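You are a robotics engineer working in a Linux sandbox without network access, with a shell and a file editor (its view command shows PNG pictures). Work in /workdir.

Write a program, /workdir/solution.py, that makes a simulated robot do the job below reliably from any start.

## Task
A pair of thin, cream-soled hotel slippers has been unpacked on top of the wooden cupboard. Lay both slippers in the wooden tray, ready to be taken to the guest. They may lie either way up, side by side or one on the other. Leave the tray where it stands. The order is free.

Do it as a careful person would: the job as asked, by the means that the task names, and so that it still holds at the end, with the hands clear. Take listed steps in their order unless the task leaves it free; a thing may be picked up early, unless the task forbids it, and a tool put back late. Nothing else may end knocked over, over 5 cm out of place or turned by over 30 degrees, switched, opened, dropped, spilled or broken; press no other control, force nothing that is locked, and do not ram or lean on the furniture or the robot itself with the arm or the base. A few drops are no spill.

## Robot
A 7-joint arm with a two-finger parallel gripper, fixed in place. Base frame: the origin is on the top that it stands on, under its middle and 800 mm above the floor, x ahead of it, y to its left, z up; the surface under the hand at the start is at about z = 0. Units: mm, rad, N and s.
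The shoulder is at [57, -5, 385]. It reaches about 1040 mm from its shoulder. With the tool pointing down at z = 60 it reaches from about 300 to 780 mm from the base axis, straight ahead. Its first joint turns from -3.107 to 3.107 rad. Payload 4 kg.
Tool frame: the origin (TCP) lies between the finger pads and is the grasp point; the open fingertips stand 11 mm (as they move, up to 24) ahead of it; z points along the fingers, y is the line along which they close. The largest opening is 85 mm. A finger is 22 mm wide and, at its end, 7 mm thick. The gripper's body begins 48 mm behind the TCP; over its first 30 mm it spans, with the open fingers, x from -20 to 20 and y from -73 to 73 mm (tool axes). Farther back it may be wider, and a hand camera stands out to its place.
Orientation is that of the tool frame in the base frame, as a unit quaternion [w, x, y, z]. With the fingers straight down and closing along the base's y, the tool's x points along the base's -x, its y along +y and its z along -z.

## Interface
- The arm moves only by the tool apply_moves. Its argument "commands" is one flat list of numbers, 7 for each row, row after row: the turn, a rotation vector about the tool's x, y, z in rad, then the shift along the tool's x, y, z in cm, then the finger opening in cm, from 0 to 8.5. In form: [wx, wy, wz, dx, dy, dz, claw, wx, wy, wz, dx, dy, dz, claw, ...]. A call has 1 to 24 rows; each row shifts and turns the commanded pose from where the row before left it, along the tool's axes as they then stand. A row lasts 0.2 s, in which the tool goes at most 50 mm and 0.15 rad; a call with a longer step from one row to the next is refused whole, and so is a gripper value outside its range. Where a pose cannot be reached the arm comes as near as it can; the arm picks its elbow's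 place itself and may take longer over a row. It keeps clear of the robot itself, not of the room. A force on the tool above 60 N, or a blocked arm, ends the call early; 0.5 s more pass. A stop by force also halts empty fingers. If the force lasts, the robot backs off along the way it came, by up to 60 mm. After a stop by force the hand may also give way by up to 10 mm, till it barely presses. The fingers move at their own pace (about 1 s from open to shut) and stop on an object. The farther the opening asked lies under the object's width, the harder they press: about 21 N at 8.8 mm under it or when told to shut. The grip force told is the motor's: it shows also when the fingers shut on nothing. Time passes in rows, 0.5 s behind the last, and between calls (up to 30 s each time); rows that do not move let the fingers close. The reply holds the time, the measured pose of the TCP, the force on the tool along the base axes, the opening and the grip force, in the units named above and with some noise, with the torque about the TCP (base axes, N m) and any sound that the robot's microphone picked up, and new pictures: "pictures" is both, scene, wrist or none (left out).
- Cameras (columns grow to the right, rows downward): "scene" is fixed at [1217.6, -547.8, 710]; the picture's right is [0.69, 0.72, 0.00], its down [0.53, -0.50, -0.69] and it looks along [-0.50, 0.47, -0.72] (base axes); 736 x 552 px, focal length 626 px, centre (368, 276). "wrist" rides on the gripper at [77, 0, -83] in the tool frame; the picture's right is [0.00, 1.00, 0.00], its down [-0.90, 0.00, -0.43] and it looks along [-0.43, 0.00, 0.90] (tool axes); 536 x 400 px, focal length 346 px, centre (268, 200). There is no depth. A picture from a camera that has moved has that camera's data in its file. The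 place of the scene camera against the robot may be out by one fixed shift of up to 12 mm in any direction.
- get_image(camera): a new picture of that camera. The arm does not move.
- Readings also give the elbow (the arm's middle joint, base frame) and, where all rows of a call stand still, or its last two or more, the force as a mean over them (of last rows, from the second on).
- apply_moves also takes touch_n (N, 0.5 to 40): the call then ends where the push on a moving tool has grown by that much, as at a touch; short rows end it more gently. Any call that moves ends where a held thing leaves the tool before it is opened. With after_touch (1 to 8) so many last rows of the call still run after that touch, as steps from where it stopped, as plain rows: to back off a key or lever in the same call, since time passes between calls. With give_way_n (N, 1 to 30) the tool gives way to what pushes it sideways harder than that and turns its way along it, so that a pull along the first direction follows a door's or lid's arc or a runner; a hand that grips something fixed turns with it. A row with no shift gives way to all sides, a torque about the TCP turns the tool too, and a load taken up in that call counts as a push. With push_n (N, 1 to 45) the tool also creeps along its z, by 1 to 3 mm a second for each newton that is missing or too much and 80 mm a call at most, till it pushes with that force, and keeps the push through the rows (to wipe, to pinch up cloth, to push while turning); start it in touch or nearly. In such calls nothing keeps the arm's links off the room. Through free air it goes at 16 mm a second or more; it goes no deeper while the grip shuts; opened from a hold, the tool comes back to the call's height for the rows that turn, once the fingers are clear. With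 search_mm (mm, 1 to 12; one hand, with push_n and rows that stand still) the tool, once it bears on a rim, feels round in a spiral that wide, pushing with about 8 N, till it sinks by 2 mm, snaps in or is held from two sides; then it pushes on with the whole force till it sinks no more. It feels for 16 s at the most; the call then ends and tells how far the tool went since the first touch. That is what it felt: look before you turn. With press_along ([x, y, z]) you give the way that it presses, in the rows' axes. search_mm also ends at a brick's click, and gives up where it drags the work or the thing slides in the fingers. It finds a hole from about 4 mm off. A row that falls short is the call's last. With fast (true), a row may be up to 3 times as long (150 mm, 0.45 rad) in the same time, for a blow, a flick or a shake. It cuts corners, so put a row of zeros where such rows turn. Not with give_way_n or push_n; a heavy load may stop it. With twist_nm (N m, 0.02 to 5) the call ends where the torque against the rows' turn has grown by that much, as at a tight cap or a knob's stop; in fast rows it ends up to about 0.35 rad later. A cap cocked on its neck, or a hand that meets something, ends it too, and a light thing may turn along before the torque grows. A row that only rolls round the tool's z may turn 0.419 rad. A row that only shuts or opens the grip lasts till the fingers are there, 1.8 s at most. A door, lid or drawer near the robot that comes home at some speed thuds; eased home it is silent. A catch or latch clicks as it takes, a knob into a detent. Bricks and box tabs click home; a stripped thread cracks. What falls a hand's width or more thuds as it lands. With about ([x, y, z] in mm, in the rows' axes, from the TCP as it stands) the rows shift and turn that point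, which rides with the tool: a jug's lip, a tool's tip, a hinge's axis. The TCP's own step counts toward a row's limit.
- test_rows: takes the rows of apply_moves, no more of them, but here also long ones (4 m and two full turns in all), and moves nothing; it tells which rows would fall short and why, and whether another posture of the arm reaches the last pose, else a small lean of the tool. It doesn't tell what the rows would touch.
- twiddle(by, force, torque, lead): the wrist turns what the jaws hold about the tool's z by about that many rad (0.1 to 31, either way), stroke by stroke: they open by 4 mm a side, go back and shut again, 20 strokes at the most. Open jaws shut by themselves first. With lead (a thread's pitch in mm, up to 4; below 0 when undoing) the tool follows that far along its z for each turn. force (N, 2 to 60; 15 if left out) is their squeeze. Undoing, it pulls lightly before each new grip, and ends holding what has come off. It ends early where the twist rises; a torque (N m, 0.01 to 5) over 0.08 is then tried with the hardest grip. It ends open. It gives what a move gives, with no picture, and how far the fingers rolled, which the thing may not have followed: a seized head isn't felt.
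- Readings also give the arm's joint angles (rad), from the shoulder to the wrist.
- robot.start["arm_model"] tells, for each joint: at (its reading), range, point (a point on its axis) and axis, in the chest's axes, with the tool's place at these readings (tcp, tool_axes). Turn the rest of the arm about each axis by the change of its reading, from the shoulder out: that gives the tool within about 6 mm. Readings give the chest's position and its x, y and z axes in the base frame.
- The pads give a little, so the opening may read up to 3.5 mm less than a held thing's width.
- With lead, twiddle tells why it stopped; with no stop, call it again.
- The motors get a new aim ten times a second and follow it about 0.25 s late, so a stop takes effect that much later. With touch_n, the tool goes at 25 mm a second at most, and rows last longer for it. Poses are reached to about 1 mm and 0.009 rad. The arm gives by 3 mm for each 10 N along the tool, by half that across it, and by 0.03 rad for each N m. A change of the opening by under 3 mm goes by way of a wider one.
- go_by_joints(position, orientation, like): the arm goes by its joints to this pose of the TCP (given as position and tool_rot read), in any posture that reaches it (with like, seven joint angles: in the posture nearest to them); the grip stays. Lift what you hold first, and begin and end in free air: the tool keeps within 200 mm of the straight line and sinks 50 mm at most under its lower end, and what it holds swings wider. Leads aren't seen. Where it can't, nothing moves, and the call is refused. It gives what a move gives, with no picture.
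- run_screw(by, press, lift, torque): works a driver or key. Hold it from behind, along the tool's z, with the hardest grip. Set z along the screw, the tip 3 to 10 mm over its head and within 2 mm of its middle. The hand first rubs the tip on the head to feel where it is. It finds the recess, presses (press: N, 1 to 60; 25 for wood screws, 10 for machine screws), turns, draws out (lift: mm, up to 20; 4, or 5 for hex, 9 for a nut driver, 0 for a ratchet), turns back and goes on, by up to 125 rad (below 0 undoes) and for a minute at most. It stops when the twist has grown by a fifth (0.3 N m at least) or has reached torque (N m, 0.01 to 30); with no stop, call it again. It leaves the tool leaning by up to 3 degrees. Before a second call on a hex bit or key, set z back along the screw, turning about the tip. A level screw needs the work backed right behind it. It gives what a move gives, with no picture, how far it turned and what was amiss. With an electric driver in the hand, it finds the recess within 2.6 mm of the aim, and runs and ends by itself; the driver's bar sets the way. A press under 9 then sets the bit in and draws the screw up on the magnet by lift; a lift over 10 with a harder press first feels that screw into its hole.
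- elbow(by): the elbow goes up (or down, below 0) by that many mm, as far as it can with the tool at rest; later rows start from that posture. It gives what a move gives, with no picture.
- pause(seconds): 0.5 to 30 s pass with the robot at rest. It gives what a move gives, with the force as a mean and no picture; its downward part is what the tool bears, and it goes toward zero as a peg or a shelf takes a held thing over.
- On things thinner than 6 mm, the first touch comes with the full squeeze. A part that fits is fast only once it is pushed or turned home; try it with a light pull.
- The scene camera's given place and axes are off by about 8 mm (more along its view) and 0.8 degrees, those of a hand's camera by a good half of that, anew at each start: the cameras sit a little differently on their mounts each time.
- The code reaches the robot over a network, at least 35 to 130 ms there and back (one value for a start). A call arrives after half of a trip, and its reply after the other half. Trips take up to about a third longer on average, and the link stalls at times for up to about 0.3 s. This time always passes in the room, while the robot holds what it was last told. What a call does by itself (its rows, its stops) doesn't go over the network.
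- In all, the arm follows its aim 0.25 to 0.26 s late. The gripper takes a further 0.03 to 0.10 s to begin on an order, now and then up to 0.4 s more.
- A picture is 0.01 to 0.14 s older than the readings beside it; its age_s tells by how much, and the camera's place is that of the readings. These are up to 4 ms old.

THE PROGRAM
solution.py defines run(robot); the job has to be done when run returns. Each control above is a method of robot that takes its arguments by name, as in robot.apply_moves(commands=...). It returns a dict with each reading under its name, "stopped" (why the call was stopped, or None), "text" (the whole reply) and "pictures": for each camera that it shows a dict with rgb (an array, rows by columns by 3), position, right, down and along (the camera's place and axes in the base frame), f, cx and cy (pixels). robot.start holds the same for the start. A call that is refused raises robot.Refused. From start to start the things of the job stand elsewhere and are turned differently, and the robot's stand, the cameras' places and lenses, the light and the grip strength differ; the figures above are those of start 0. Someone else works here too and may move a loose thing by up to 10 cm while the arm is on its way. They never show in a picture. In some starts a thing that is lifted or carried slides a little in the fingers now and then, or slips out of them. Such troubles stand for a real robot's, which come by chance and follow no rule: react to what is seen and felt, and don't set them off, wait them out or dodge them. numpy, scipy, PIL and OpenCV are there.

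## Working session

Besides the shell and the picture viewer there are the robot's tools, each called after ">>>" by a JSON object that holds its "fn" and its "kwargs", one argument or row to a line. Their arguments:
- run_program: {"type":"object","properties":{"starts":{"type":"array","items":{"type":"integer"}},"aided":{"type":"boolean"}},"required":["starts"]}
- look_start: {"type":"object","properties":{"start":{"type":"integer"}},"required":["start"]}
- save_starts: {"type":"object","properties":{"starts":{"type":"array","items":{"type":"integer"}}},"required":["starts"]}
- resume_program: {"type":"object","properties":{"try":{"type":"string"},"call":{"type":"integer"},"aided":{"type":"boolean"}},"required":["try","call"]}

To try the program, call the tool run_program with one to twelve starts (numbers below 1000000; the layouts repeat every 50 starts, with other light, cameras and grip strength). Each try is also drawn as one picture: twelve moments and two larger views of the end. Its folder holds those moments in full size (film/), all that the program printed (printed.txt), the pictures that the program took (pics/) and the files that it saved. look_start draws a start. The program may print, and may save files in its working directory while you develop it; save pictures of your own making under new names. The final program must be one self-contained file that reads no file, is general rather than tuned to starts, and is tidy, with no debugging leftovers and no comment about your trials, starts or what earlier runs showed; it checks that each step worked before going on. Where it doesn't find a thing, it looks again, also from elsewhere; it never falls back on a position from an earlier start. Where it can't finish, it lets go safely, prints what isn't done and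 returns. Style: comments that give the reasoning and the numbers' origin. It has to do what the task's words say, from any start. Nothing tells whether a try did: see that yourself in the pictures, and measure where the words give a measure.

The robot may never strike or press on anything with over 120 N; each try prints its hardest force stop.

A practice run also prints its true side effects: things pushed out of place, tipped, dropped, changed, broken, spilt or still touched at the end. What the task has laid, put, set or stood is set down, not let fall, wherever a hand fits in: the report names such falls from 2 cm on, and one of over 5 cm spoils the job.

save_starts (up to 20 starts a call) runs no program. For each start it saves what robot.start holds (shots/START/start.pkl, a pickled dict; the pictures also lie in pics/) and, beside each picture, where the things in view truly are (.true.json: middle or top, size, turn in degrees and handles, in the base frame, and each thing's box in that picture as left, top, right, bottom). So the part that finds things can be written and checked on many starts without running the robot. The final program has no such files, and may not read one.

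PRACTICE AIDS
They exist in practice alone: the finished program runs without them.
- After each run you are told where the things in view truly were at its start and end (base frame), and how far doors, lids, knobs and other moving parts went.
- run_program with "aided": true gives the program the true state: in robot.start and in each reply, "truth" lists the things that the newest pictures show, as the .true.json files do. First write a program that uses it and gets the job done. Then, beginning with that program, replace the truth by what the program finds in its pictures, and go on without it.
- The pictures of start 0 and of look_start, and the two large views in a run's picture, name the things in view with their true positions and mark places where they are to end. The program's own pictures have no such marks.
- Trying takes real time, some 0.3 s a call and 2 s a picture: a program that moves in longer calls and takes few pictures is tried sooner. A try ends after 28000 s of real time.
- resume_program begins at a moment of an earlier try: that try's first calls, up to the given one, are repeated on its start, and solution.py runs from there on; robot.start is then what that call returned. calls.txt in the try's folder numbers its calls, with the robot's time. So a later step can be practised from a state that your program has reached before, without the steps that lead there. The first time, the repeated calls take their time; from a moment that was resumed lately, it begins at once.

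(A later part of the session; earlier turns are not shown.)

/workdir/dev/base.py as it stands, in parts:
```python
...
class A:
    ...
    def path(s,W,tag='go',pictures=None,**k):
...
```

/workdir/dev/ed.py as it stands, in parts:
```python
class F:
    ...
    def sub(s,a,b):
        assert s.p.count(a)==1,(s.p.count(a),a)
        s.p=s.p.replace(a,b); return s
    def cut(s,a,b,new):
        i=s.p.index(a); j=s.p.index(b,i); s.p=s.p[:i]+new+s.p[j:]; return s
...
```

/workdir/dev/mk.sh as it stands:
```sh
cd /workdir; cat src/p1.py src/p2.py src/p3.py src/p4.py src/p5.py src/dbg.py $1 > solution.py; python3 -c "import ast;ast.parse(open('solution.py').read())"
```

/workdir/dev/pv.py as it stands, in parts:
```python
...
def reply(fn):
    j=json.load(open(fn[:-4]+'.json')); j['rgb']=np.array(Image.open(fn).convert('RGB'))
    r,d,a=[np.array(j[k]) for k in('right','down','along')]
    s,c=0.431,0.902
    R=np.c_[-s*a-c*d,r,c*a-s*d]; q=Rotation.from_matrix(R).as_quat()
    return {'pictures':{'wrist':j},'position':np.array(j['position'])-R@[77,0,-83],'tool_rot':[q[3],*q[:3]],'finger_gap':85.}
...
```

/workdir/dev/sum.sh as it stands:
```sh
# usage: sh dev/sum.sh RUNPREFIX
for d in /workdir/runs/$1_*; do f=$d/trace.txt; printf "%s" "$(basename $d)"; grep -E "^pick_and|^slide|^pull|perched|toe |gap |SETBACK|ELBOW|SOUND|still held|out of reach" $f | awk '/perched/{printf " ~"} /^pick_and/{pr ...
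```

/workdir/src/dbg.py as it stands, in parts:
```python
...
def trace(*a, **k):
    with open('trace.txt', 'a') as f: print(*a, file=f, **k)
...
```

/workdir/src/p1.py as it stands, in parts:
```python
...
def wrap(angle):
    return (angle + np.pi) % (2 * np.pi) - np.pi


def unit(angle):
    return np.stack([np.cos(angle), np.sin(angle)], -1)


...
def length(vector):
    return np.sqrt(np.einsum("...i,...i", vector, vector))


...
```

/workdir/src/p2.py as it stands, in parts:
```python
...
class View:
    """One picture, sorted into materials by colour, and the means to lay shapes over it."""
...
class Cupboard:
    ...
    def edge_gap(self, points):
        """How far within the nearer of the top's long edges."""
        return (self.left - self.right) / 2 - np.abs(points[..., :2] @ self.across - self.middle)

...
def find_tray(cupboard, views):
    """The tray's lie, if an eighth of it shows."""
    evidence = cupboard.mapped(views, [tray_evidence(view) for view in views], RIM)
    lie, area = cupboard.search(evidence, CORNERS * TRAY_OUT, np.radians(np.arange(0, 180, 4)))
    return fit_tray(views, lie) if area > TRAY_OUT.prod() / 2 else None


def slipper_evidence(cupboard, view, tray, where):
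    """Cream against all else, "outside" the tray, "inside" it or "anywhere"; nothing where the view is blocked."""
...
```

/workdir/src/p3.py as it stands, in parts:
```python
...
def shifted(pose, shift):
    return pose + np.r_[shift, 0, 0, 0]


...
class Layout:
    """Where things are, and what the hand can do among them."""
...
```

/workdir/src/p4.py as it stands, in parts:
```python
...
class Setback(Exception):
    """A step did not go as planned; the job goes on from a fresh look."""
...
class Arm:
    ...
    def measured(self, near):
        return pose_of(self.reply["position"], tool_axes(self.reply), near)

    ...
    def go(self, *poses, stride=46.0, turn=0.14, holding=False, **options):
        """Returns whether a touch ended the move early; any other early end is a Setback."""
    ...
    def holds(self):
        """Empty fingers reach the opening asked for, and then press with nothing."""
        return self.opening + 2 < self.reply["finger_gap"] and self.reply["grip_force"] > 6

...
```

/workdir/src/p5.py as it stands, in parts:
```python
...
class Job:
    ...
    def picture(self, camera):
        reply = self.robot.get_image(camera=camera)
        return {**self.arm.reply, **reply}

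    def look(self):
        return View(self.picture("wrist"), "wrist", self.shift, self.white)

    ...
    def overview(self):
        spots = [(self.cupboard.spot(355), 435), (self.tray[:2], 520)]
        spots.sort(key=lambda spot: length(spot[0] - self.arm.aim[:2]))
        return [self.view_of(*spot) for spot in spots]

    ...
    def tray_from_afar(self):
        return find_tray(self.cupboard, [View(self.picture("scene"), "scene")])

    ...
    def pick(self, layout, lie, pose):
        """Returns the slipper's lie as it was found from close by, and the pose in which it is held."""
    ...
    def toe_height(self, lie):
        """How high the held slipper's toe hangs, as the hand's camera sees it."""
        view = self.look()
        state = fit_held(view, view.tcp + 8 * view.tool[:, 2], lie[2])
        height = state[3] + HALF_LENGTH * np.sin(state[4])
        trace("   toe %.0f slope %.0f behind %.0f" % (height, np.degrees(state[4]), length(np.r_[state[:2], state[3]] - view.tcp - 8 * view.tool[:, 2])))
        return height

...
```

```bash
cd /workdir && sh dev/mk.sh; sh dev/sum.sh 036; for d in runs/036_*; do echo "== $d"; grep -E "risk|got|ELBOW|REFUSED|SETBACK|DROPPED" $d/trace.txt | cut -c1-150; done
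```

```text
036_start207 P(27) 225 [harness drop] ~ P(25) 275 292 P(28) 211 217
036_start210 P(32) 283 297 P(33) 279 [harness drop] ~ P(27) 238 239
036_start219 P(23) 290 171 S P(22) 208 [harness drop] ~ P(22) 238 237
036_start224 P(20) 225 199 S P(20) 198 [harness drop] P(20) 198 173
036_start231 P(29) 206 205 U P(28) 274 [harness drop]
036_start234 P(20) 207 303 S P(19) 199 [harness drop] P(19) 197 270
036_start241 P(21) 225 294 S P(21) 190 [harness drop] ~ S P(22) 207 234
036_start257 P(28) 290 287 P(30) 208 [harness drop] ~ P(27) 248 249
== runs/036_start207
DROPPED 1 0.36 False [{'name': 'grey-edged slipper', 'centre': [310.0, -27.0, 6.0], 'corners': [[428.0, -29.0, 6.0], [403.0, 46.0, 6.0], [172.0, -38.0
SETBACK harness drop
      risk 42 > 0 2 [ 0.2  0.4 -0.1  1.7  0.   1.1 -0. ]
         got [ 0.4  0.4  0.2  1.7 -0.1  1.1  0.1] off 0.04
== runs/036_start210
DROPPED 2 0.62 False [{'name': 'grey-edged slipper', 'centre': [520.0, -25.0, 50.0], 'corners': [[634.0, -39.0, 22.0], [616.0, 38.0, 25.0], [386.0, -2
SETBACK harness drop
== runs/036_start219
DROPPED 2 0.60 False [{'name': 'grey-edged slipper', 'centre': [726.0, -45.0, 58.0], 'corners': [[835.0, -29.0, 19.0], [610.0, 13.0, 105.0], [597.0, -
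SETBACK harness drop
== runs/036_start224
DROPPED 2 0.18 False [{'name': 'grey-edged slipper', 'centre': [16.0, 488.0, 6.0], 'corners': [[56.0, 599.0, 6.0], [-23.0, 600.0, 6.0], [-18.0, 354.0,
SETBACK harness drop
== runs/036_start231
DROPPED 2 0.79 False [{'name': 'grey-edged slipper', 'centre': [707.0, 65.0, 16.0], 'corners': [[822.0, 38.0, 17.0], [813.0, 117.0, 13.0], [570.0, 83.
SETBACK harness drop
== runs/036_start234
DROPPED 2 0.35 False [{'name': 'grey-edged slipper', 'centre': [490.0, 16.0, 6.0], 'corners': [[607.0, 5.0, 6.0], [382.0, 103.0, 5.0], [354.0, 44.0, 5
SETBACK harness drop
      risk 109 > 0 5 [ 0.8  0.4  0.6  2.4 -0.4  0.3 -0.3]
         got [ 0.4  0.4  0.2  2.4  0.3  0.2 -1.1] off 0.06
== runs/036_start241
      risk 15 > 15 0 [-0.8  0.6 -1.3  1.7  0.6  1.3  2.5]
DROPPED 2 0.78 False [{'name': 'grey-edged slipper', 'centre': [774.0, 23.0, 29.0], 'corners': [[878.0, -28.0, 54.0], [697.0, 138.0, 39.0], [658.0, 96
SETBACK harness drop
== runs/036_start257
      risk 37 > 0 2 [ 0.   0.7 -0.3  0.9  0.2  1.5 -0.1]
         got [ 0.2  0.6  0.1  0.9 -0.   1.5  0. ] off 0.01
DROPPED 2 0.35 False [{'name': 'grey-edged slipper', 'centre': [421.0, 10.0, 59.0], 'corners': [[531.0, 25.0, 102.0], [492.0, 95.0, 100.0], [297.0, -2
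SETBACK harness drop
```

```bash
cd /workdir && python3 - <<'E'
import glob,re,numpy as np
C=[]
for f in sorted(glob.glob('runs/*/trace.txt')):
    for l in open(f):
        if 'tray change' in l:
            v=np.array(l.split('[')[1].split(']')[0].split(),float); C.append((np.linalg.norm(v*[1,1,200/57]),f,v))
        if 'not where it was' in l: print(f,l.strip())
d=np.array([c[0] for c in C]); print(len(d),np.percentile(d,[50,90,99,100]))
for c in sorted(C,key=lambda c:-c[0])[:8]: print(c)
E
```

```text
runs/025_start225/trace.txt SETBACK the slipper is not where it was
runs/025_start225/trace.txt SETBACK the slipper is not where it was
runs/025_start225/trace.txt SETBACK the slipper is not where it was
runs/025_start225/trace.txt SETBACK the slipper is not where it was
runs/025_start225/trace.txt SETBACK the slipper is not where it was
runs/025_start225/trace.txt SETBACK the slipper is not where it was
runs/025_start225/trace.txt SETBACK the slipper is not where it was
runs/025_start225/trace.txt SETBACK the slipper is not where it was
runs/025_start225/trace.txt SETBACK the slipper is not where it was
runs/025_start225/trace.txt SETBACK the slipper is not where it was
runs/025_start235/trace.txt SETBACK the slipper is not where it was
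runs/025_start235/trace.txt SETBACK the slipper is not where it was
runs/025_start235/trace.txt SETBACK the slipper is not where it was
runs/025_start235/trace.txt SETBACK the slipper is not where it was
runs/025_start235/trace.txt SETBACK the slipper is not where it was
runs/025_start235/trace.txt SETBACK the slipper is not where it was
runs/025_start235/trace.txt SETBACK the slipper is not where it was
runs/025_start235/trace.txt SETBACK the slipper is not where it was
runs/025_start235/trace.txt SETBACK the slipper is not where it was
runs/025_start242/trace.txt SETBACK the slipper is not where it was
runs/025_start242/trace.txt SETBACK the slipper is not where it was
runs/025_start242/trace.txt SETBACK the slipper is not where it was
runs/025_start242/trace.txt SETBACK the slipper is not where it was
runs/025_start242/trace.txt SETBACK the slipper is not where it was
runs/025_start242/trace.txt SETBACK the slipper is not where it was
runs/025_start242/trace.txt SETBACK the slipper is not where it was
runs/025_start242/trace.txt SETBACK the slipper is not where it was
runs/026_start209/trace.txt SETBACK the slipper is not where it was
218 [ 1.22979392  3.22585335 11.86445168 13.05423743]
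(np.float64(13.0542374271558), 'runs/025_start225/trace.txt', array([12.7,  3. ,  0.1]))
(np.float64(12.042527110960597), 'runs/035_start207/trace.txt', array([11.8,  2.3, -0.2]))
(np.float64(12.010412149464313), 'runs/035_start210/trace.txt', array([12. , -0.5,  0. ]))
(np.float64(11.151821142959353), 'runs/027_start207/trace.txt', array([11. ,  1.8, -0.1]))
(np.float64(10.711790663480173), 'runs/036_start207/trace.txt', array([10.5,  2. , -0.2]))
(np.float64(10.302092739077592), 'runs/025_start207/trace.txt', array([10.1,  2. , -0.1]))
(np.float64(10.008840659696055), 'runs/022_start109/trace.txt', array([ 9.2, -0.8,  1.1]))
(np.float64(9.056019018063333), 'runs/032_start227/trace.txt', array([ 8.3, -0.9,  1. ]))
```

```bash
cd /workdir && cp -r src /tmp/src_before_tidy && python3 - <<'E'
import sys; sys.path.insert(0,'dev')
from ed import F
with F('p5') as f:
    f.sub('''        self.cupboard = self.tray = None
        self.in_tray = 0
''','''        self.cupboard = self.tray = None
        self.afar = None            # the tray's lie as the fixed camera last saw it
        self.in_tray = 0
''')
    f.sub('''        self.tray = find_tray(self.cupboard, [scene])
''','''        self.tray = self.afar = find_tray(self.cupboard, [scene])
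''')
    f.sub('''    def overview(self):
''','''    def overview(self):
        self.afar = self.tray_from_afar()
''')
    f.sub('''        view = self.look()
        image = slipper_evidence(''','''        if self.tray_change() is not None:
            raise Setback("the tray has been moved")
        view = self.look()
        image = slipper_evidence(''')
    f.sub('''        return find_tray(self.cupboard, [View(self.picture("scene"), "scene")])
''','''        return find_tray(self.cupboard, [View(self.picture("scene"), "scene")])

    def tray_change(self):
        """How someone has moved the tray since the fixed camera last saw it, or None.

        That camera tells a change to some 3 mm; lifting a slipper from under the tray's edge moves it by up to 13.
        """
        before, self.afar = self.afar, self.tray_from_afar()
        if before is None or self.afar is None:
            return None
        change = np.r_[self.afar[:2] - before[:2], wrap(2 * (self.afar[2] - before[2])) / 2]
        trace("   tray change", change * [1, 1, 57], "held" if self.arm.holds() else "free")
        return change if length(change * [1, 1, 200]) > 18 else None
''')
    f.sub('''        afar = self.tray_from_afar()
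        lie, grasp = self.pick(''','''        lie, grasp = self.pick(''')
    f.cut('''                there, now = goal, self.tray_from_afar()
''','''                layout = Layout(self.cupboard, self.tray, [], [other''','''                there, change = goal, self.tray_change()
                if change is None:
                    break
                self.tray = layout.tray + change
''')
    f.sub('''            self.toe_height(goal)
''','''            self.toe_height(goal)  # DBG
''')
    f.sub('''            self.look()
            arm.go(back, low''','''            self.look()  # DBG
            arm.go(back, low''')
    f.sub('''            touched = arm.go(shifted(entry, -6 * normal), stride=2.6, touch_n=4)
            trace("   down", arm.measured(arm.aim[3])[:3] - entry[:3], arm.reply["contact_force"], touched)
''','''            arm.go(shifted(entry, -6 * normal), stride=2.6, touch_n=4)
            trace("   down", arm.measured(arm.aim[3])[:3] - entry[:3], arm.reply["contact_force"])
''')
with F('p4') as f:
    f.sub('''[:150])
''','''[:150])  # DBG
''')
    f.sub('''        was = least + 10
''','''        was = least + 10  # DBG
''')
    f.sub(''', len(best), joints)
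''',''', len(best), joints)  # DBG
''')
    f.sub('''["joint angles"]).max())
''','''["joint angles"]).max())  # DBG
''')
E
cat > dev/clean.sh <<'E'
cd /workdir; cat src/p1.py src/p2.py src/p3.py src/p4.py src/p5.py | grep -vE '^\s*trace(_move|_layout)?\(|# DBG$' > ${1:-solution.py}
python3 -c "import ast;ast.parse(open('${1:-solution.py}').read())"; grep -nE 'trace|DBG' ${1:-solution.py}; python3 -m pyflakes ${1:-solution.py}; wc -l ${1:-solution.py}; awk 'length>125{print FILENAME": "NR": "length}' ${1:-solution.py}
E
sh dev/clean.sh /tmp/clean.py; sed -n '/def pick_and_lay/,/def pick(/p' /tmp/clean.py
```

```text
1525 /tmp/clean.py
/tmp/clean.py: 790: 126
/tmp/clean.py: 908: 134
/tmp/clean.py: 1340: 128
    def pick_and_lay(self, layout, lie, hold, grasp):
        lie, grasp = self.pick(layout, lie, grasp)
        trail = [grasp]
        try:
            there = self.lift(lie, hold, trail)
            for _ in range(3):
                place = layout.place(hold, self.arm.aim)
                if place is None:
                    raise Setback("there is no way into the tray")
                _, goal, pose = place
                self.carry(hold, there, goal, pose, trail)
                there, change = goal, self.tray_change()
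                if change is None:
                    break
                self.tray = layout.tray + change
                layout = Layout(self.cupboard, self.tray, [], [other + change for other in layout.inside], [])
        except Setback:
            if self.arm.holds():
                # Heel first, a hanging toe trails harmlessly over everything.
                self.sweep(*trail[:0:-1], stride=22, turn=0.1, holding=True)
                self.set_down(layout, lie, grasp, run=30)
            raise
        self.arm.go(leaned_into_reach(raised(pose, HOVER + 20)), stride=15, holding=True)
        self.set_down(layout, goal, pose, run=130)
        self.in_tray += 1
    def pick(self, layout, lie, pose):
python3.13: No module named pyflakes
```

```bash
cd /workdir && cat > dev/moved.py <<'E'


_survey, _pick = Job.survey, Job.pick
_st = {"n": 0, "p": 0}
def _plan(self):
    rng = np.random.default_rng(int(self.robot.start["pictures"]["scene"]["rgb"].sum()) % 100000)
    return rng.integers(0, 3), rng.integers(1, 3), rng
def _vector(self, rng, at):
    for _ in range(100):
        v = np.r_[unit(rng.uniform(0, 6.28)) * rng.uniform(35, 100), rng.uniform(-0.3, 0.3)]
        if self.cupboard.edge_gap(at + v) > 90 and length((at + v)[:2]) > 270:
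            return v
    return v
def _s(self, views):
    layout = _survey(self, views)
    _st["n"] += 1
    mode, which, rng = _plan(self)
    if _st["n"] == which and mode == 0:
        out = [lie + _vector(self, rng, lie) for lie in layout.outside]
        trace("MOVED slippers", [o - l for o, l in zip(out, layout.outside)])
        return Layout(self.cupboard, layout.tray, out, layout.inside, layout.perched)
    if _st["n"] == which and mode == 1:
        v = _vector(self, rng, layout.tray)
        trace("MOVED tray early", v)
        self.afar, self.tray = self.afar + v, self.tray + v
        return Layout(self.cupboard, self.tray, layout.outside, [o + v for o in layout.inside], layout.perched)
    return layout
def _p(self, layout, lie, pose):
    result = _pick(self, layout, lie, pose)
    _st["p"] += 1
    mode, which, rng = _plan(self)
    if _st["p"] == which and mode == 2:
        v = _vector(self, rng, layout.tray)
        trace("MOVED tray late", v)
        self.afar, self.tray = self.afar + v, self.tray + v
        layout.tray, layout.inside, layout.known_places = self.tray, [o + v for o in layout.inside], {}
    return result
Job.survey, Job.pick = _s, _p
E
sh dev/mk.sh dev/moved.py
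```

```text
(no output)
```

>>> {"fn": "run_program", "kwargs": {
  "starts": [200,201,202,203,205,211,212,213,218,220,222,223],
  "aided": true
}}

```text
start 200: the program ran to its end; ended at 211 s after 108 calls; force stops 0; side effects: none; picture: runs/037_start200/film.png
truly, at the start (base frame, mm): grey-edged slipper middle [312.0, -78.0, 6.0]; tea tray top [879.0, 2.0, 9.0], turned 135.0 degrees; grey-edged slipper middle [308.0, 69.0, 6.0]
truly, at the end (base frame, mm): grey-edged slipper middle [877.0, -5.0, 23.0]; tea tray top [879.0, 2.0, 9.0], turned 135.0 degrees; grey-edged slipper middle [859.0, -25.0, 15.0]
truly, parts that move: top amenity cupboard drawer slides from 0 (shut) to 308 (open) mm: 0 at the start, 0 to 0 on the way, 0 at the end; middle amenity cupboard drawer slides from 0 (shut) to 308 (open) mm: 0 at the start, 0 to 0 on the way, 0 at the end
Trying again: the slipper is not where it was.
Both slippers lie in the tray.

start 201: the program ran to its end; ended at 203 s after 97 calls; force stops 0; side effects: none; picture: runs/037_start201/film.png
truly, at the start (base frame, mm): grey-edged slipper middle [362.0, -28.0, 6.0]; tea tray top [934.0, 90.0, 9.0], turned 20.0 degrees; grey-edged slipper middle [358.0, 119.0, 6.0]
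truly, at the end (base frame, mm): grey-edged slipper middle [937.0, 81.0, 23.0]; tea tray top [934.0, 90.0, 9.0], turned 20.0 degrees; grey-edged slipper middle [929.0, 113.0, 15.0]
truly, parts that move: top amenity cupboard drawer slides from 0 (shut) to 308 (open) mm: 0 at the start, 0 to 0 on the way, 0 at the end; middle amenity cupboard drawer slides from 0 (shut) to 308 (open) mm: 0 at the start, 0 to 0 on the way, 0 at the end
Both slippers lie in the tray.

start 202: the program ran to its end; ended at 142 s after 74 calls; force stops 0; side effects: none; picture: runs/037_start202/film.png
truly, at the start (base frame, mm): grey-edged slipper middle [312.0, -28.0, 6.0]; tea tray top [686.0, 28.0, 9.0], turned -4.0 degrees; grey-edged slipper middle [308.0, 119.0, 6.0]; wooden tray middle [686.0, 28.0, 31.0], turned -4.0 degrees
truly, at the end (base frame, mm): grey-edged slipper middle [684.0, 1.0, 24.0]; tea tray top [686.0, 28.0, 9.0], turned -4.0 degrees; grey-edged slipper middle [685.0, 25.0, 15.0]; wooden tray middle [686.0, 28.0, 31.0], turned -4.0 degrees
truly, parts that move: top amenity cupboard drawer slides from 0 (shut) to 308 (open) mm: 0 at the start, 0 to 0 on the way, 0 at the end; middle amenity cupboard drawer slides from 0 (shut) to 308 (open) mm: 0 at the start, 0 to 0 on the way, 0 at the end; right amenity cupboard door turns from 0 (shut) to 108 (open) degrees: 0 at the start, 0 to 0 on the way, 0 at the end; left amenity cupboard door turns from 0 (shut) to 108 (open) degrees: 0 at the start, 0 to 0 on the way, 0 at the end
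Both slippers lie in the tray.

start 203: the program ran to its end; ended at 180 s after 88 calls; force stops 0; side effects: none; picture: runs/037_start203/film.png
truly, at the start (base frame, mm): grey-edged slipper middle [362.0, -28.0, 6.0]; tea tray top [875.0, -11.0, 9.0], turned 169.0 degrees; grey-edged slipper middle [358.0, 119.0, 6.0]; wooden tray middle [875.0, -11.0, 31.0], turned 169.0 degrees
truly, at the end (base frame, mm): grey-edged slipper middle [870.0, -21.0, 15.0]; tea tray top [875.0, -11.0, 9.0], turned 169.0 degrees; grey-edged slipper middle [881.0, 5.0, 24.0]
truly, parts that move: top amenity cupboard drawer slides from 0 (shut) to 308 (open) mm: 0 at the start, 0 to 0 on the way, 0 at the end; left amenity cupboard door turns from 0 (shut) to 108 (open) degrees: 0 at the start, 0 to 0 on the way, 0 at the end
Trying again: the tray has been moved.
Both slippers lie in the tray.

start 205: the program ran to its end; ended at 29 s after 21 calls; force stops 0; side effects: none; picture: runs/037_start205/film.png
truly, at the start (base frame, mm): grey-edged slipper middle [312.0, -78.0, 6.0]; tea tray top [850.0, 12.0, 9.0], turned 21.0 degrees; grey-edged slipper middle [308.0, 69.0, 6.0]
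truly, at the end (base frame, mm): grey-edged slipper middle [312.0, -78.0, 6.0]; tea tray top [850.0, 12.0, 9.0], turned 21.0 degrees; grey-edged slipper middle [308.0, 69.0, 6.0]
Not done: the tray was not found.

start 211: the program ran to its end; ended at 201 s after 107 calls; force stops 0; side effects: none; picture: runs/037_start211/film.png
truly, at the start (base frame, mm): grey-edged slipper middle [362.0, -28.0, 6.0]; tea tray top [717.0, 51.0, 9.0], turned -75.0 degrees; grey-edged slipper middle [358.0, 119.0, 6.0]; wooden tray middle [717.0, 51.0, 31.0], turned -75.0 degrees
truly, at the end (base frame, mm): grey-edged slipper middle [739.0, 58.0, 22.0]; tea tray top [717.0, 51.0, 9.0], turned -75.0 degrees; grey-edged slipper middle [698.0, 47.0, 15.0]; wooden tray middle [717.0, 51.0, 31.0], turned -75.0 degrees
truly, parts that move: top amenity cupboard drawer slides from 0 (shut) to 308 (open) mm: 0 at the start, 0 to 0 on the way, 0 at the end; middle amenity cupboard drawer slides from 0 (shut) to 308 (open) mm: 0 at the start, 0 to 0 on the way, 0 at the end; left amenity cupboard door turns from 0 (shut) to 108 (open) degrees: 0 at the start, 0 to 0 on the way, 0 at the end
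Trying again: the slipper has swung down between the fingers.
Both slippers lie in the tray.

start 212: the program ran to its end; ended at 210 s after 99 calls; force stops 0; side effects: none; picture: runs/037_start212/film.png
truly, at the start (base frame, mm): grey-edged slipper middle [362.0, -28.0, 6.0]; tea tray top [952.0, 40.0, 9.0], turned -5.0 degrees; grey-edged slipper middle [358.0, 119.0, 6.0]
truly, at the end (base frame, mm): grey-edged slipper middle [956.0, 51.0, 22.0]; tea tray top [952.0, 40.0, 9.0], turned -5.0 degrees; grey-edged slipper middle [952.0, 9.0, 15.0]
Both slippers lie in the tray.

start 213: the program ran to its end; ended at 193 s after 97 calls; force stops 0; side effects: none; picture: runs/037_start213/film.png
truly, at the start (base frame, mm): grey-edged slipper middle [362.0, -28.0, 6.0]; tea tray top [932.0, 91.0, 9.0], turned -172.0 degrees; grey-edged slipper middle [358.0, 119.0, 6.0]
truly, at the end (base frame, mm): grey-edged slipper middle [936.0, 62.0, 21.0]; tea tray top [932.0, 91.0, 9.0], turned -172.0 degrees; grey-edged slipper middle [927.0, 120.0, 15.0]
truly, parts that move: top amenity cupboard drawer slides from 0 (shut) to 308 (open) mm: 0 at the start, 0 to 0 on the way, 0 at the end; middle amenity cupboard drawer slides from 0 (shut) to 308 (open) mm: 0 at the start, 0 to 0 on the way, 0 at the end
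Both slippers lie in the tray.

start 218: the program ran to its end; ended at 207 s after 107 calls; force stops 0; side effects: none; picture: runs/037_start218/film.png
truly, at the start (base frame, mm): grey-edged slipper middle [312.0, -28.0, 6.0]; tea tray top [882.0, 45.0, 9.0], turned 127.0 degrees; grey-edged slipper middle [308.0, 119.0, 6.0]
truly, at the end (base frame, mm): grey-edged slipper middle [880.0, 45.0, 24.0]; tea tray top [882.0, 45.0, 9.0], turned 127.0 degrees; grey-edged slipper middle [864.0, 32.0, 15.0]
truly, parts that move: top amenity cupboard drawer slides from 0 (shut) to 308 (open) mm: 0 at the start, 0 to 0 on the way, 0 at the end
Trying again: the slipper is not where it was.
Both slippers lie in the tray.

start 220: the program ran to its end; ended at 179 s after 89 calls; force stops 0; side effects: none; picture: runs/037_start220/film.png
truly, at the start (base frame, mm): grey-edged slipper middle [362.0, -78.0, 6.0]; tea tray top [953.0, 6.0, 9.0], turned -6.0 degrees; grey-edged slipper middle [358.0, 69.0, 6.0]
truly, at the end (base frame, mm): grey-edged slipper middle [949.0, -20.0, 22.0]; tea tray top [953.0, 6.0, 9.0], turned -6.0 degrees; grey-edged slipper middle [956.0, 20.0, 15.0]
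truly, parts that move: left amenity cupboard door turns from 0 (shut) to 108 (open) degrees: 0 at the start, 0 to 0 on the way, 0 at the end
Trying again: the tray has been moved.
Both slippers lie in the tray.

start 222: the program ran to its end; ended at 163 s after 79 calls; force stops 0; side effects: none; picture: runs/037_start222/film.png
truly, at the start (base frame, mm): grey-edged slipper middle [362.0, -28.0, 6.0]; tea tray top [863.0, 80.0, 9.0], turned -5.0 degrees; grey-edged slipper middle [358.0, 119.0, 6.0]; wooden tray middle [863.0, 80.0, 31.0], turned -5.0 degrees
truly, at the end (base frame, mm): grey-edged slipper middle [865.0, 81.0, 15.0]; tea tray top [863.0, 80.0, 9.0], turned -5.0 degrees; grey-edged slipper middle [865.0, 95.0, 25.0]
truly, parts that move: left amenity cupboard door turns from 0 (shut) to 108 (open) degrees: 0 at the start, 0 to 0 on the way, 0 at the end
Both slippers lie in the tray.

start 223: the program ran to its end; ended at 170 s after 85 calls; force stops 0; side effects: none; picture: runs/037_start223/film.png
truly, at the start (base frame, mm): grey-edged slipper middle [362.0, -28.0, 6.0]; tea tray top [688.0, 68.0, 9.0], turned 87.0 degrees; grey-edged slipper middle [358.0, 119.0, 6.0]; wooden tray middle [688.0, 68.0, 31.0], turned 87.0 degrees
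truly, at the end (base frame, mm): grey-edged slipper middle [709.0, 73.0, 22.0]; tea tray top [688.0, 68.0, 9.0], turned 87.0 degrees; grey-edged slipper middle [663.0, 121.0, 15.0]; wooden tray middle [688.0, 68.0, 31.0], turned 87.0 degrees
truly, parts that move: top amenity cupboard drawer slides from 0 (shut) to 308 (open) mm: 0 at the start, 0 to 0 on the way, 0 at the end; middle amenity cupboard drawer slides from 0 (shut) to 308 (open) mm: 0 at the start, 0 to 0 on the way, 0 at the end; left amenity cupboard door turns from 0 (shut) to 108 (open) degrees: 0 at the start, 0 to 0 on the way, 0 at the end
Trying again: the slipper is not where it was.
Both slippers lie in the tray.
```

```bash
cd /workdir && sh dev/mk.sh; cat runs/037_start205/trace.txt; cat runs/037_start205/calls.txt | cut -c1-150; ls runs/037_start205/pics; for d in runs/037_*; do echo "== $d"; grep -E "MOVED|tray change|SETBACK|close" $d/trace.txt | cut -c1-150; done
```

```text
1 0.8 s apply_moves
2 4.6 s apply_moves
3 7.4 s apply_moves
4 8.5 s apply_moves
5 9.5 s apply_moves
6 9.6 s get_image
7 12.5 s apply_moves
8 13.6 s apply_moves
9 13.7 s get_image
10 16.9 s apply_moves
11 17.9 s apply_moves
12 18.1 s get_image
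13 20.2 s apply_moves
14 21.3 s apply_moves
15 21.4 s get_image
16 23.6 s apply_moves
17 24.6 s apply_moves
18 24.8 s get_image
19 28.0 s apply_moves
20 29.0 s apply_moves
21 29.1 s get_image
000_scene.json
000_scene.png
000_wrist.json
000_wrist.png
007_wrist.json
007_wrist.png
011_wrist.json
011_wrist.png
014_wrist.json
014_wrist.png
018_wrist.json
018_wrist.png
021_wrist.json
021_wrist.png
025_wrist.json
025_wrist.png
== runs/037_start200
MOVED slippers [array([68.5, 46.5, -0.1]), array([24.7, 59. ,  0.1])]
   tray change [0.1 0.2 0.1] free
   close [-43.6 -35.1] z 42 sole 20/28
SETBACK the slipper is not where it was
   tray change [-0.2  0.   0.1] free
   close [-0.6  3.4] z 10 sole 79/79
   tray change [-0.7 -1.   0.1] held
   tray change [-0.3  0.8  0.1] free
   close [0.2 2.9] z 10 sole 85/85
   tray change [0.  0.  0.1] free
   close [0.1 2.2] z 12 sole 30/30
   tray change [-0.7 -0.8  0.1] held
== runs/037_start201
   tray change [0.  0.2 0.1] free
   close [-2.   6.5] z 12 sole 30/30
   tray change [ 0.8 -2.5 -0.1] held
   tray change [-0.3  0.5 -0.1] free
   close [1.  2.1] z 10 sole 86/86
   tray change [0.5 0.  0.1] free
   close [-1.   2.1] z 9 sole 36/36
MOVED tray late [68.5 13.1  0.1]
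   tray change [-68.5 -15.9  -4.7] held
   tray change [0.7 0.3 0.4] held
== runs/037_start202
   tray change [ 0.  0. -0.] free
   close [0.2 0.8] z 11 sole 38/38
MOVED tray late [ 11.3 -44.4  -0.2]
   tray change [-10.8  44.4  11.3] held
   tray change [ 0.2 -0.5  0.1] held
   tray change [-0.3 -0.   0. ] free
   close [ 1.8 -2.1] z 10 sole 12/12
   tray change [0.3 0.  0. ] held
== runs/037_start203
   tray change [ 0.2 -0.2  0.1] free
   close [ 0.9 -0.1] z 12 sole 20/20
   tray change [ 1.8  0.  -0.1] held
MOVED tray early [ 2.6 52.2  0. ]
   tray change [ -4.4 -52.4  -2.9] free
SETBACK the tray has been moved
   tray change [0. 0. 0.] free
   close [ 0.2 -0.5] z 9 sole 68/68
   tray change [ 1.8 -0.2 -0.1] held
== runs/037_start205
== runs/037_start211
   tray change [-0.  -0.  -0.1] free
   close [-3.   1.2] z 10 sole 72/72
SETBACK the slipper has swung down between the fingers
   tray change [0. 0. 0.] free
   close [-3.8  0. ] z 8 sole 78/78
MOVED tray late [-54.  -18.8   0. ]
   tray change [54.8 18.6 -1.2] held
   tray change [-0.6  0.2  0.2] held
   tray change [-0.5  0.   0.1] free
   close [-1. -2.] z 10 sole 14/14
   tray change [ 0.3 -0.7  0. ] held
== runs/037_start212
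   tray change [0. 0. 0.] free
   close [-2.   3.9] z 11 sole 28/28
MOVED tray late [  0.  -85.8  -0.1]
   tray change [ 2.2 87.6  6.8] held
   tray change [0.5 0.  0.4] held
   tray change [ 0. -0.  0.] free
   close [0.2 0.9] z 10 sole 85/85
   tray change [-0.  0.  0.] free
   close [-1.8  0.1] z 9 sole 32/32
   tray change [ 1.2  1.3 -0.3] held
== runs/037_start213
   tray change [-0. -0.  0.] free
   close [1.  3.4] z 8 sole 30/30
MOVED tray late [-56.4  28.6  -0.1]
   tray change [ 56.9 -30.1   6.4] held
   tray change [ 0.3 -0.2  0. ] held
   tray change [-0.2  0.   0. ] free
   close [4.1 0.5] z 10 sole 85/85
   tray change [0. 0. 0.] free
   close [ 2.  -0.4] z 10 sole 30/30
   tray change [0.5 0.  0. ] held
== runs/037_start218
MOVED slippers [array([-17.7, -53.3,   0. ]), array([94. , 11.9, -0.1])]
   tray change [ 0.2  0.  -0.1] free
   close [-2.1 -3.9] z 10 sole 39/87
SETBACK the slipper is not where it was
   tray change [0.  0.  0.1] free
   close [-0.1 -2.5] z 10 sole 79/79
   tray change [-0.2 -0.1 -0. ] held
   tray change [ 0.2  0.2 -0.1] free
   close [-1.8 -3.2] z 10 sole 94/94
   tray change [-0.2  0.   0.1] free
   close [ 0.9 -3.5] z 11 sole 26/26
   tray change [ 0.1 -0.3 -0.1] held
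== runs/037_start220
   tray change [ 0.1  0.1 -0.1] free
   close [-5.   0.9] z 12 sole 24/24
   tray change [-0.   0.   0.1] held
MOVED tray early [14.1 82.9  0. ]
   tray change [-14.1 -82.9  -0.7] free
SETBACK the tray has been moved
   tray change [0.  0.  0.1] free
   close [ 1.  -1.6] z 10 sole 12/12
   tray change [-0.  -0.2 -0. ] held
== runs/037_start222
   tray change [-0. -0.  0.] free
   close [2.  1.2] z 11 sole 18/18
MOVED tray late [24.9 81.6  0. ]
   tray change [-24.9 -81.6  -1. ] held
   tray change [-0.5 -0.2  0.1] held
   tray change [ 0.  -0.2 -0. ] free
   close [1.  1.2] z 10 sole 79/79
   tray change [-0.5  0.   0.1] held
== runs/037_start223
   tray change [-0.   0.2  0. ] free
   close [ 1.5 -0.2] z 10 sole 70/70
   tray change [ 0.6 -0.7 -0.1] held
MOVED slippers [array([23.4, 58.5,  0.3])]
   tray change [-0.4  0.5  0.1] free
   close [ -2. -32.] z 30 sole 22/26
SETBACK the slipper is not where it was
   tray change [0. 0. 0.] free
   close [ 0.5 -1.8] z 9 sole 12/12
   tray change [ 0.6 -0.7 -0.1] heldcat: runs/037_start205/trace.txt: No such file or directory
grep: runs/037_start205/trace.txt: No such file or directory
```

View /workdir/runs/037_start205/film.png

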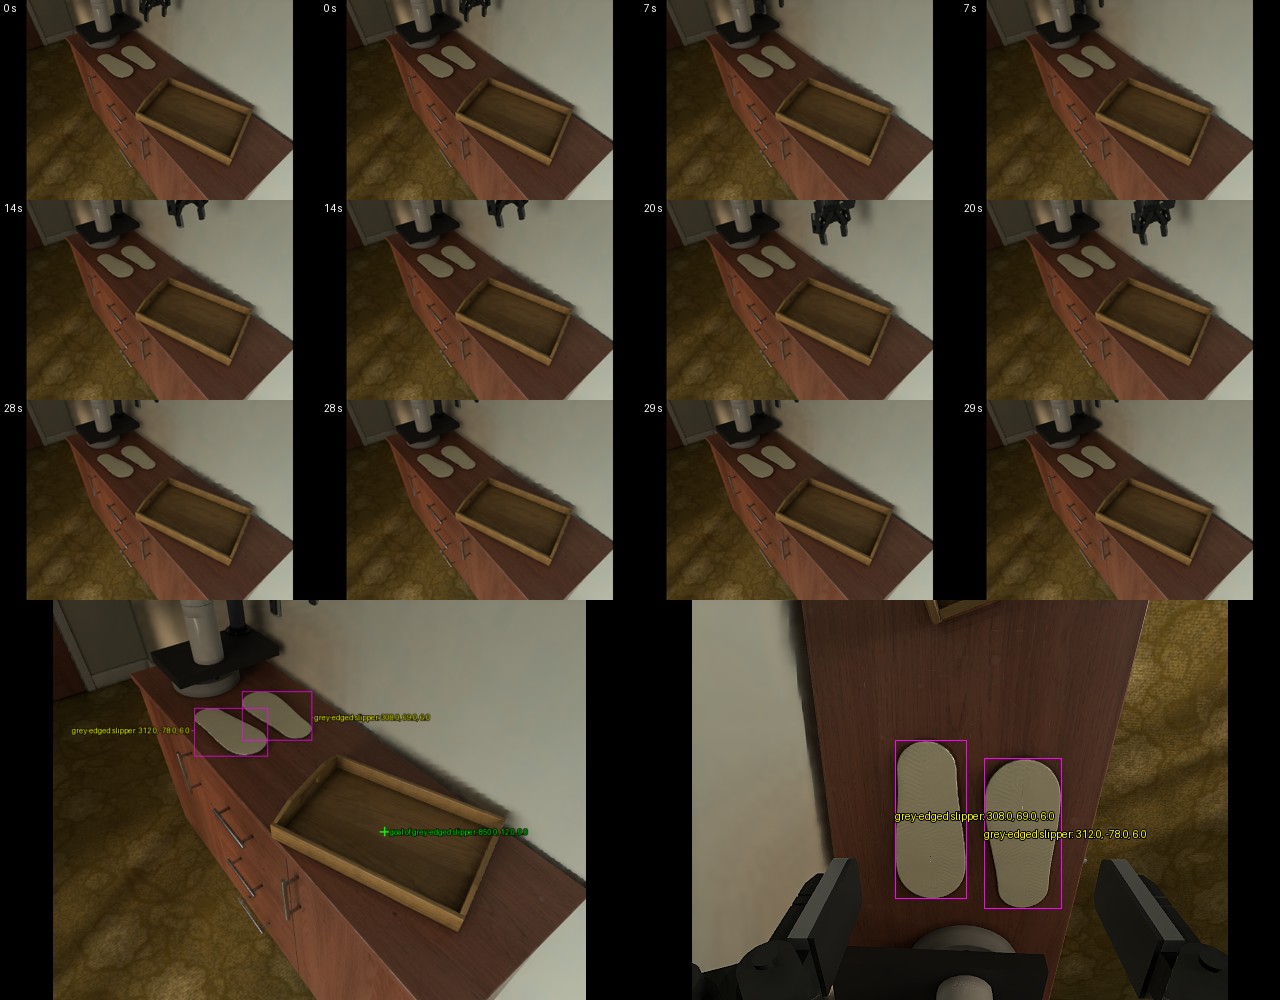

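```bash
cd /workdir && cat runs/037_start205/pics/007_wrist.json; ls dev; cat > dev/cls.py <<'E'
import json,sys,glob
from PIL import Image
exec(open('src/p1.py').read()+open('src/p2.py').read()+open('src/p3.py').read())
def load(png,gap=85.):
    j=json.load(open(png[:-4]+'.json')); cam='wrist' if 'wrist' in png else 'scene'
    return j,cam
E
python3 dev/st.py 3 536 runs/037_start205/pics/0{07,11,14,18,21,25}_wrist.png
```

```text
{"position": [518.2, -9.4, 437.9], "right": [-0.0148, -0.9999, -0.0031], "down": [-0.9032, 0.012, 0.429], "along": [-0.4289, 0.009, -0.9033], "f": 345.8, "cx": 268.0, "cy": 200.0, "age_s": 0.048}base.py
clean.sh
col.py
drop.py
e1.py
e2.py
e3.py
e4.py
e5.py
e6.py
e7.py
ed.py
gbj.py
geo.py
grips.py
ik.py
lay.py
lk.py
mk.sh
mont.py
moved.py
pv.py
sq.py
st.py
sum.sh
t1.py
t34.py
tc.py
tc2.py
tp.py
tq.py
tv.py
tw.py
util.py
wedge.py
x1.py
xh.py
```

View /workdir/m0.png

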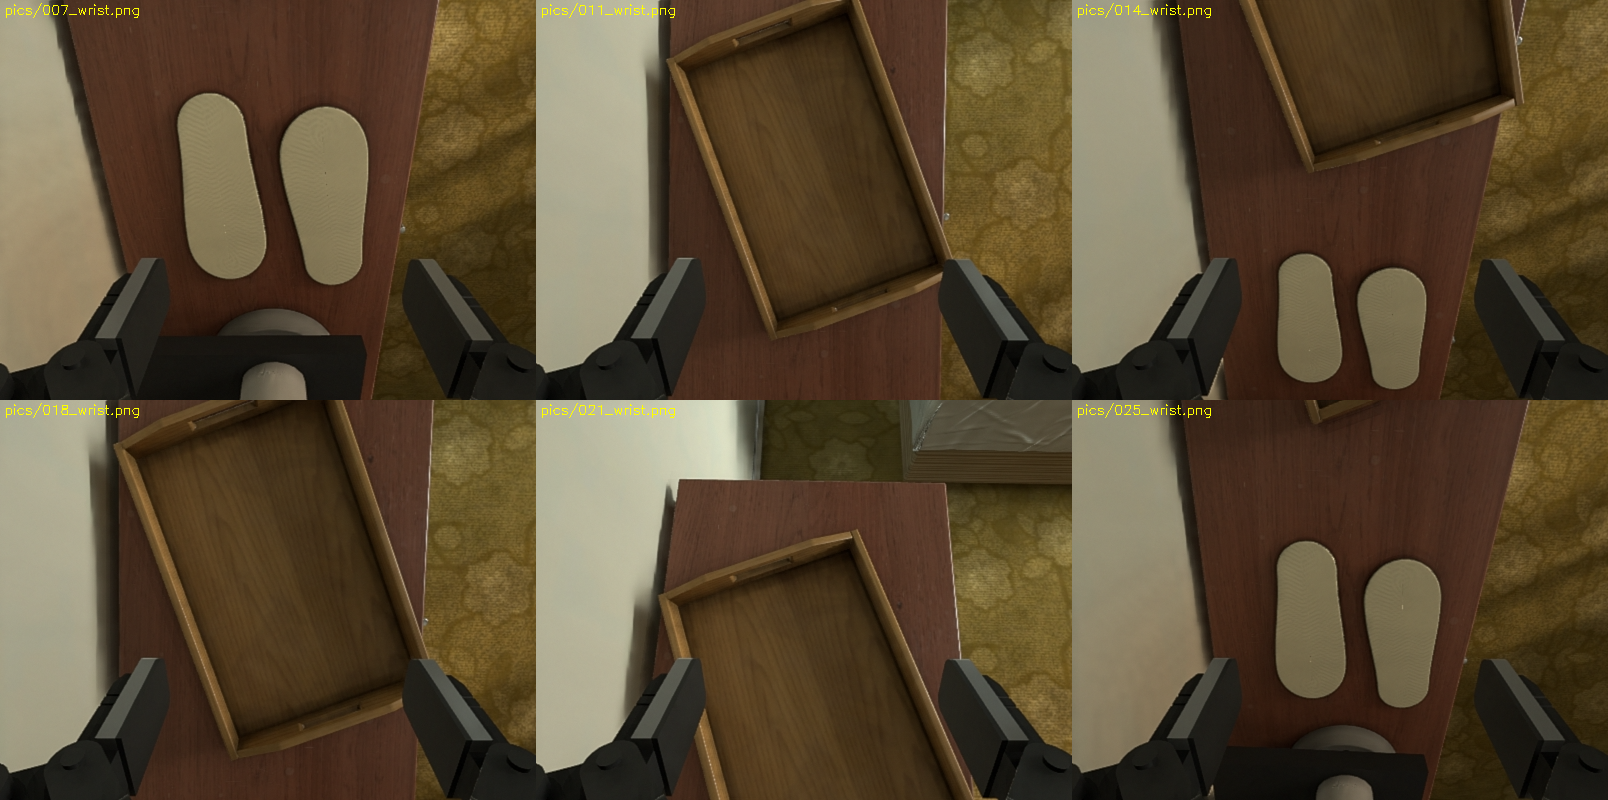

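```bash
cd /workdir && cat dev/util.py dev/col.py dev/tv.py | head -150
```

```text
import pickle,json,numpy as np,cv2
def load(i): return pickle.load(open(f'/workdir/shots/{i}/start.pkl','rb'))
def truth(i): return json.load(open(f'/workdir/shots/{i}/pics/000_scene.true.json'))['things']
def proj(p,P):
    d=np.asarray(P,float)-p['position']
    z=d@np.asarray(p['along']); return np.stack([p['cx']+p['f']*(d@np.asarray(p['right']))/z,p['cy']+p['f']*(d@np.asarray(p['down']))/z],-1)
def ortho(p,z,x0,x1,y0,y1,s):
    X,Y=np.meshgrid(np.arange(x0,x1,s),np.arange(y1,y0,-s))
    uv=proj(p,np.stack([X,Y,X*0+z],-1)).astype(np.float32)
    return cv2.remap(p['rgb'],uv[...,0]-.5,uv[...,1]-.5,cv2.INTER_CUBIC)
import sys; sys.path.insert(0,'dev')
from util import *
import glob
from scipy.spatial.transform import Rotation as Rot
np.set_printoptions(precision=2,suppress=True,linewidth=200)
def frame(t):
    c=np.array(t['corners']); d=[np.linalg.norm(c[i]-c[(i+1)%4]) for i in range(4)]
    i=int(np.argmin(d)); heel=(c[i]+c[(i+1)%4])/2; toe=(c[(i+2)%4]+c[(i+3)%4])/2
    u=toe-heel; u[2]=0; u/=np.linalg.norm(u); return heel,toe,u
tiles=[]
for d in sorted(glob.glob('runs/013_*')):
    L=pickle.load(open(d+'/d.pkl','rb'))
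    im=np.full((300,330,3),255,np.uint8)
    for o in L[1:3]:
        p=o['pictures'].get('wrist') if o.get('pictures') else None
        if p is None: continue
        l=np.log(cv2.GaussianBlur(p['rgb'].astype(np.float32),(0,0),1.2)+2)[:250:2,::2].reshape(-1,3)
        a=l[:,1]-l[:,0]; b=l[:,2]-l[:,1]
        x=np.clip((a+.8)*330,0,329).astype(int); y=np.clip((.15-b)*250,0,299).astype(int)
        H=np.zeros((300,330)); np.add.at(H,(y,x),1)
        c=np.zeros((300,330,3)); c[y,x]=np.clip(np.exp(l)*1.6,0,220)
        im[H>=2]=c[H>=2]
    for k in range(9): cv2.line(im,(int(k*33),290),(int(k*33),299),(0,0,0)); 
    for k in range(11): cv2.line(im,(0,int((.15+k*.1)*250)),(8,int((.15+k*.1)*250)),(0,0,0))
    cv2.putText(im,d[9:],(20,20),0,.5,(0,0,0)); im[:,0]=0; im[0]=0; tiles.append(im)
cv2.imwrite('m0.png',np.vstack([np.hstack(tiles[r*4:r*4+4]) for r in range(3)])[:,:,::-1])
import sys,glob,pickle,time; sys.path.insert(0,'dev')
exec(open('src/p1.py').read()+open('src/p2.py').read())
np.set_printoptions(precision=1,suppress=True,linewidth=200)
def tl(t):
    c=np.array(t['corners']); d=[np.linalg.norm(c[i]-c[(i+1)%4]) for i in range(4)]
    i=int(np.argmin(d)); heel=(c[i]+c[(i+1)%4])/2; toe=(c[(i+2)%4]+c[(i+3)%4])/2
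    return np.r_[(heel+toe)[:2]/2,heading(toe-heel)]
def draw(v,tray,S,z=10.5):
    im=np.uint8(255*(v.rgb/255)**.7).copy()
    for m,c in((v.cupboard,(255,0,0)),(v.wood,(0,255,0)),(v.cream,(255,255,255)),(v.blind,(0,0,255))): im[m]=im[m]*.7+np.array(c)*.3
    if tray is not None: cv2.polylines(im,[cv2.convexHull(np.int32(v.project(tray_body(tray))))],True,(255,255,0),1)
    for s in S: cv2.polylines(im,[np.int32(v.project(at_height(laid(SOLE,s),z))*16)],True,(255,0,255),1,shift=4)
    return im
if __name__=='__main__':
  T=[]
  for d in sorted(glob.glob('runs/013_*')):
    if '24' in d: continue
    L=pickle.load(open(d+'/d.pkl','rb')); t0=time.time()
    sh=camera_shift([View(o,'wrist') for o in L[:2]]); sh2=camera_shift([View(o,'wrist') for o in L[1:]])
    V=[View(L[1],'wrist',sh)]; V+=[View(o,'wrist',sh,V[0].white) for o in L[2:]]
    s=View(L[0],'scene'); aim=s.eye-s.axes[2]*s.eye[2]/s.axes[2,2]
    c0=Cupboard([s],heading(aim)); c=Cupboard(V[:2],c0.angle)
    tr0=find_tray(c,[s]); tr=find_tray(c,V[:2]); S=find_slippers(c,V[:2],tr,False); I=find_slippers(c,V[:2],tr,True)
    tt=[t for t in L[0]['truth'] if 'tea' in t['name']][0]; TS=[tl(t) for t in L[1]['truth'] if 'slipper' in t['name']]
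    te=lambda tr:np.r_[tr[:2]-tt['top'][:2],(np.degrees(tr[2])-tt['yaw']+90)%180-90]
    def se(s):
        t=min(TS,key=lambda t:length(t[:2]-s[:2])); return np.r_[seen_from(t,s),np.degrees(wrap(s[2]-t[2]))]
    s2=''
    if len(V)>2:
        s=min(S,key=lambda s:length(s[:2]-139*unit(s[2])-V[2].tcp[:2])); f=fit_slipper(V[2:],[slipper_evidence(c,V[2],tr,False)],s,10.5)
        s=min(TS,key=lambda t:length(t[:2]-s[:2])); s2=f'close {seen_from(s,f[:2]-105*unit(f[2]))+[105,0]} {np.degrees(wrap(f[2]-s[2])):.1f} tray {te(fit_tray(V,tr))}'; T.append(draw(V[2],tr,[f]))
    print(d[9:],sh,sh2-sh,'cup0 %.0f %d %d %d'%(np.degrees(c0.angle),c0.right,c0.left,c0.wall_side),'cup %.1f %d %d %d'%(np.degrees(c.angle),c.right,c.left,c.wall_side),'tray',te(tr0),te(tr),'S',*[se(s) for s in S],len(I),s2,'%.1fs'%(time.time()-t0))
    T.append(draw(V[0],tr,S))
  T=[cv2.resize(t,(400,300),interpolation=cv2.INTER_AREA) for t in T]
  while len(T)%5: T.append(T[0]*0)
  cv2.imwrite('m0.png',np.vstack([np.hstack(T[r:r+5]) for r in range(0,len(T),5)])[:,:,::-1])
```

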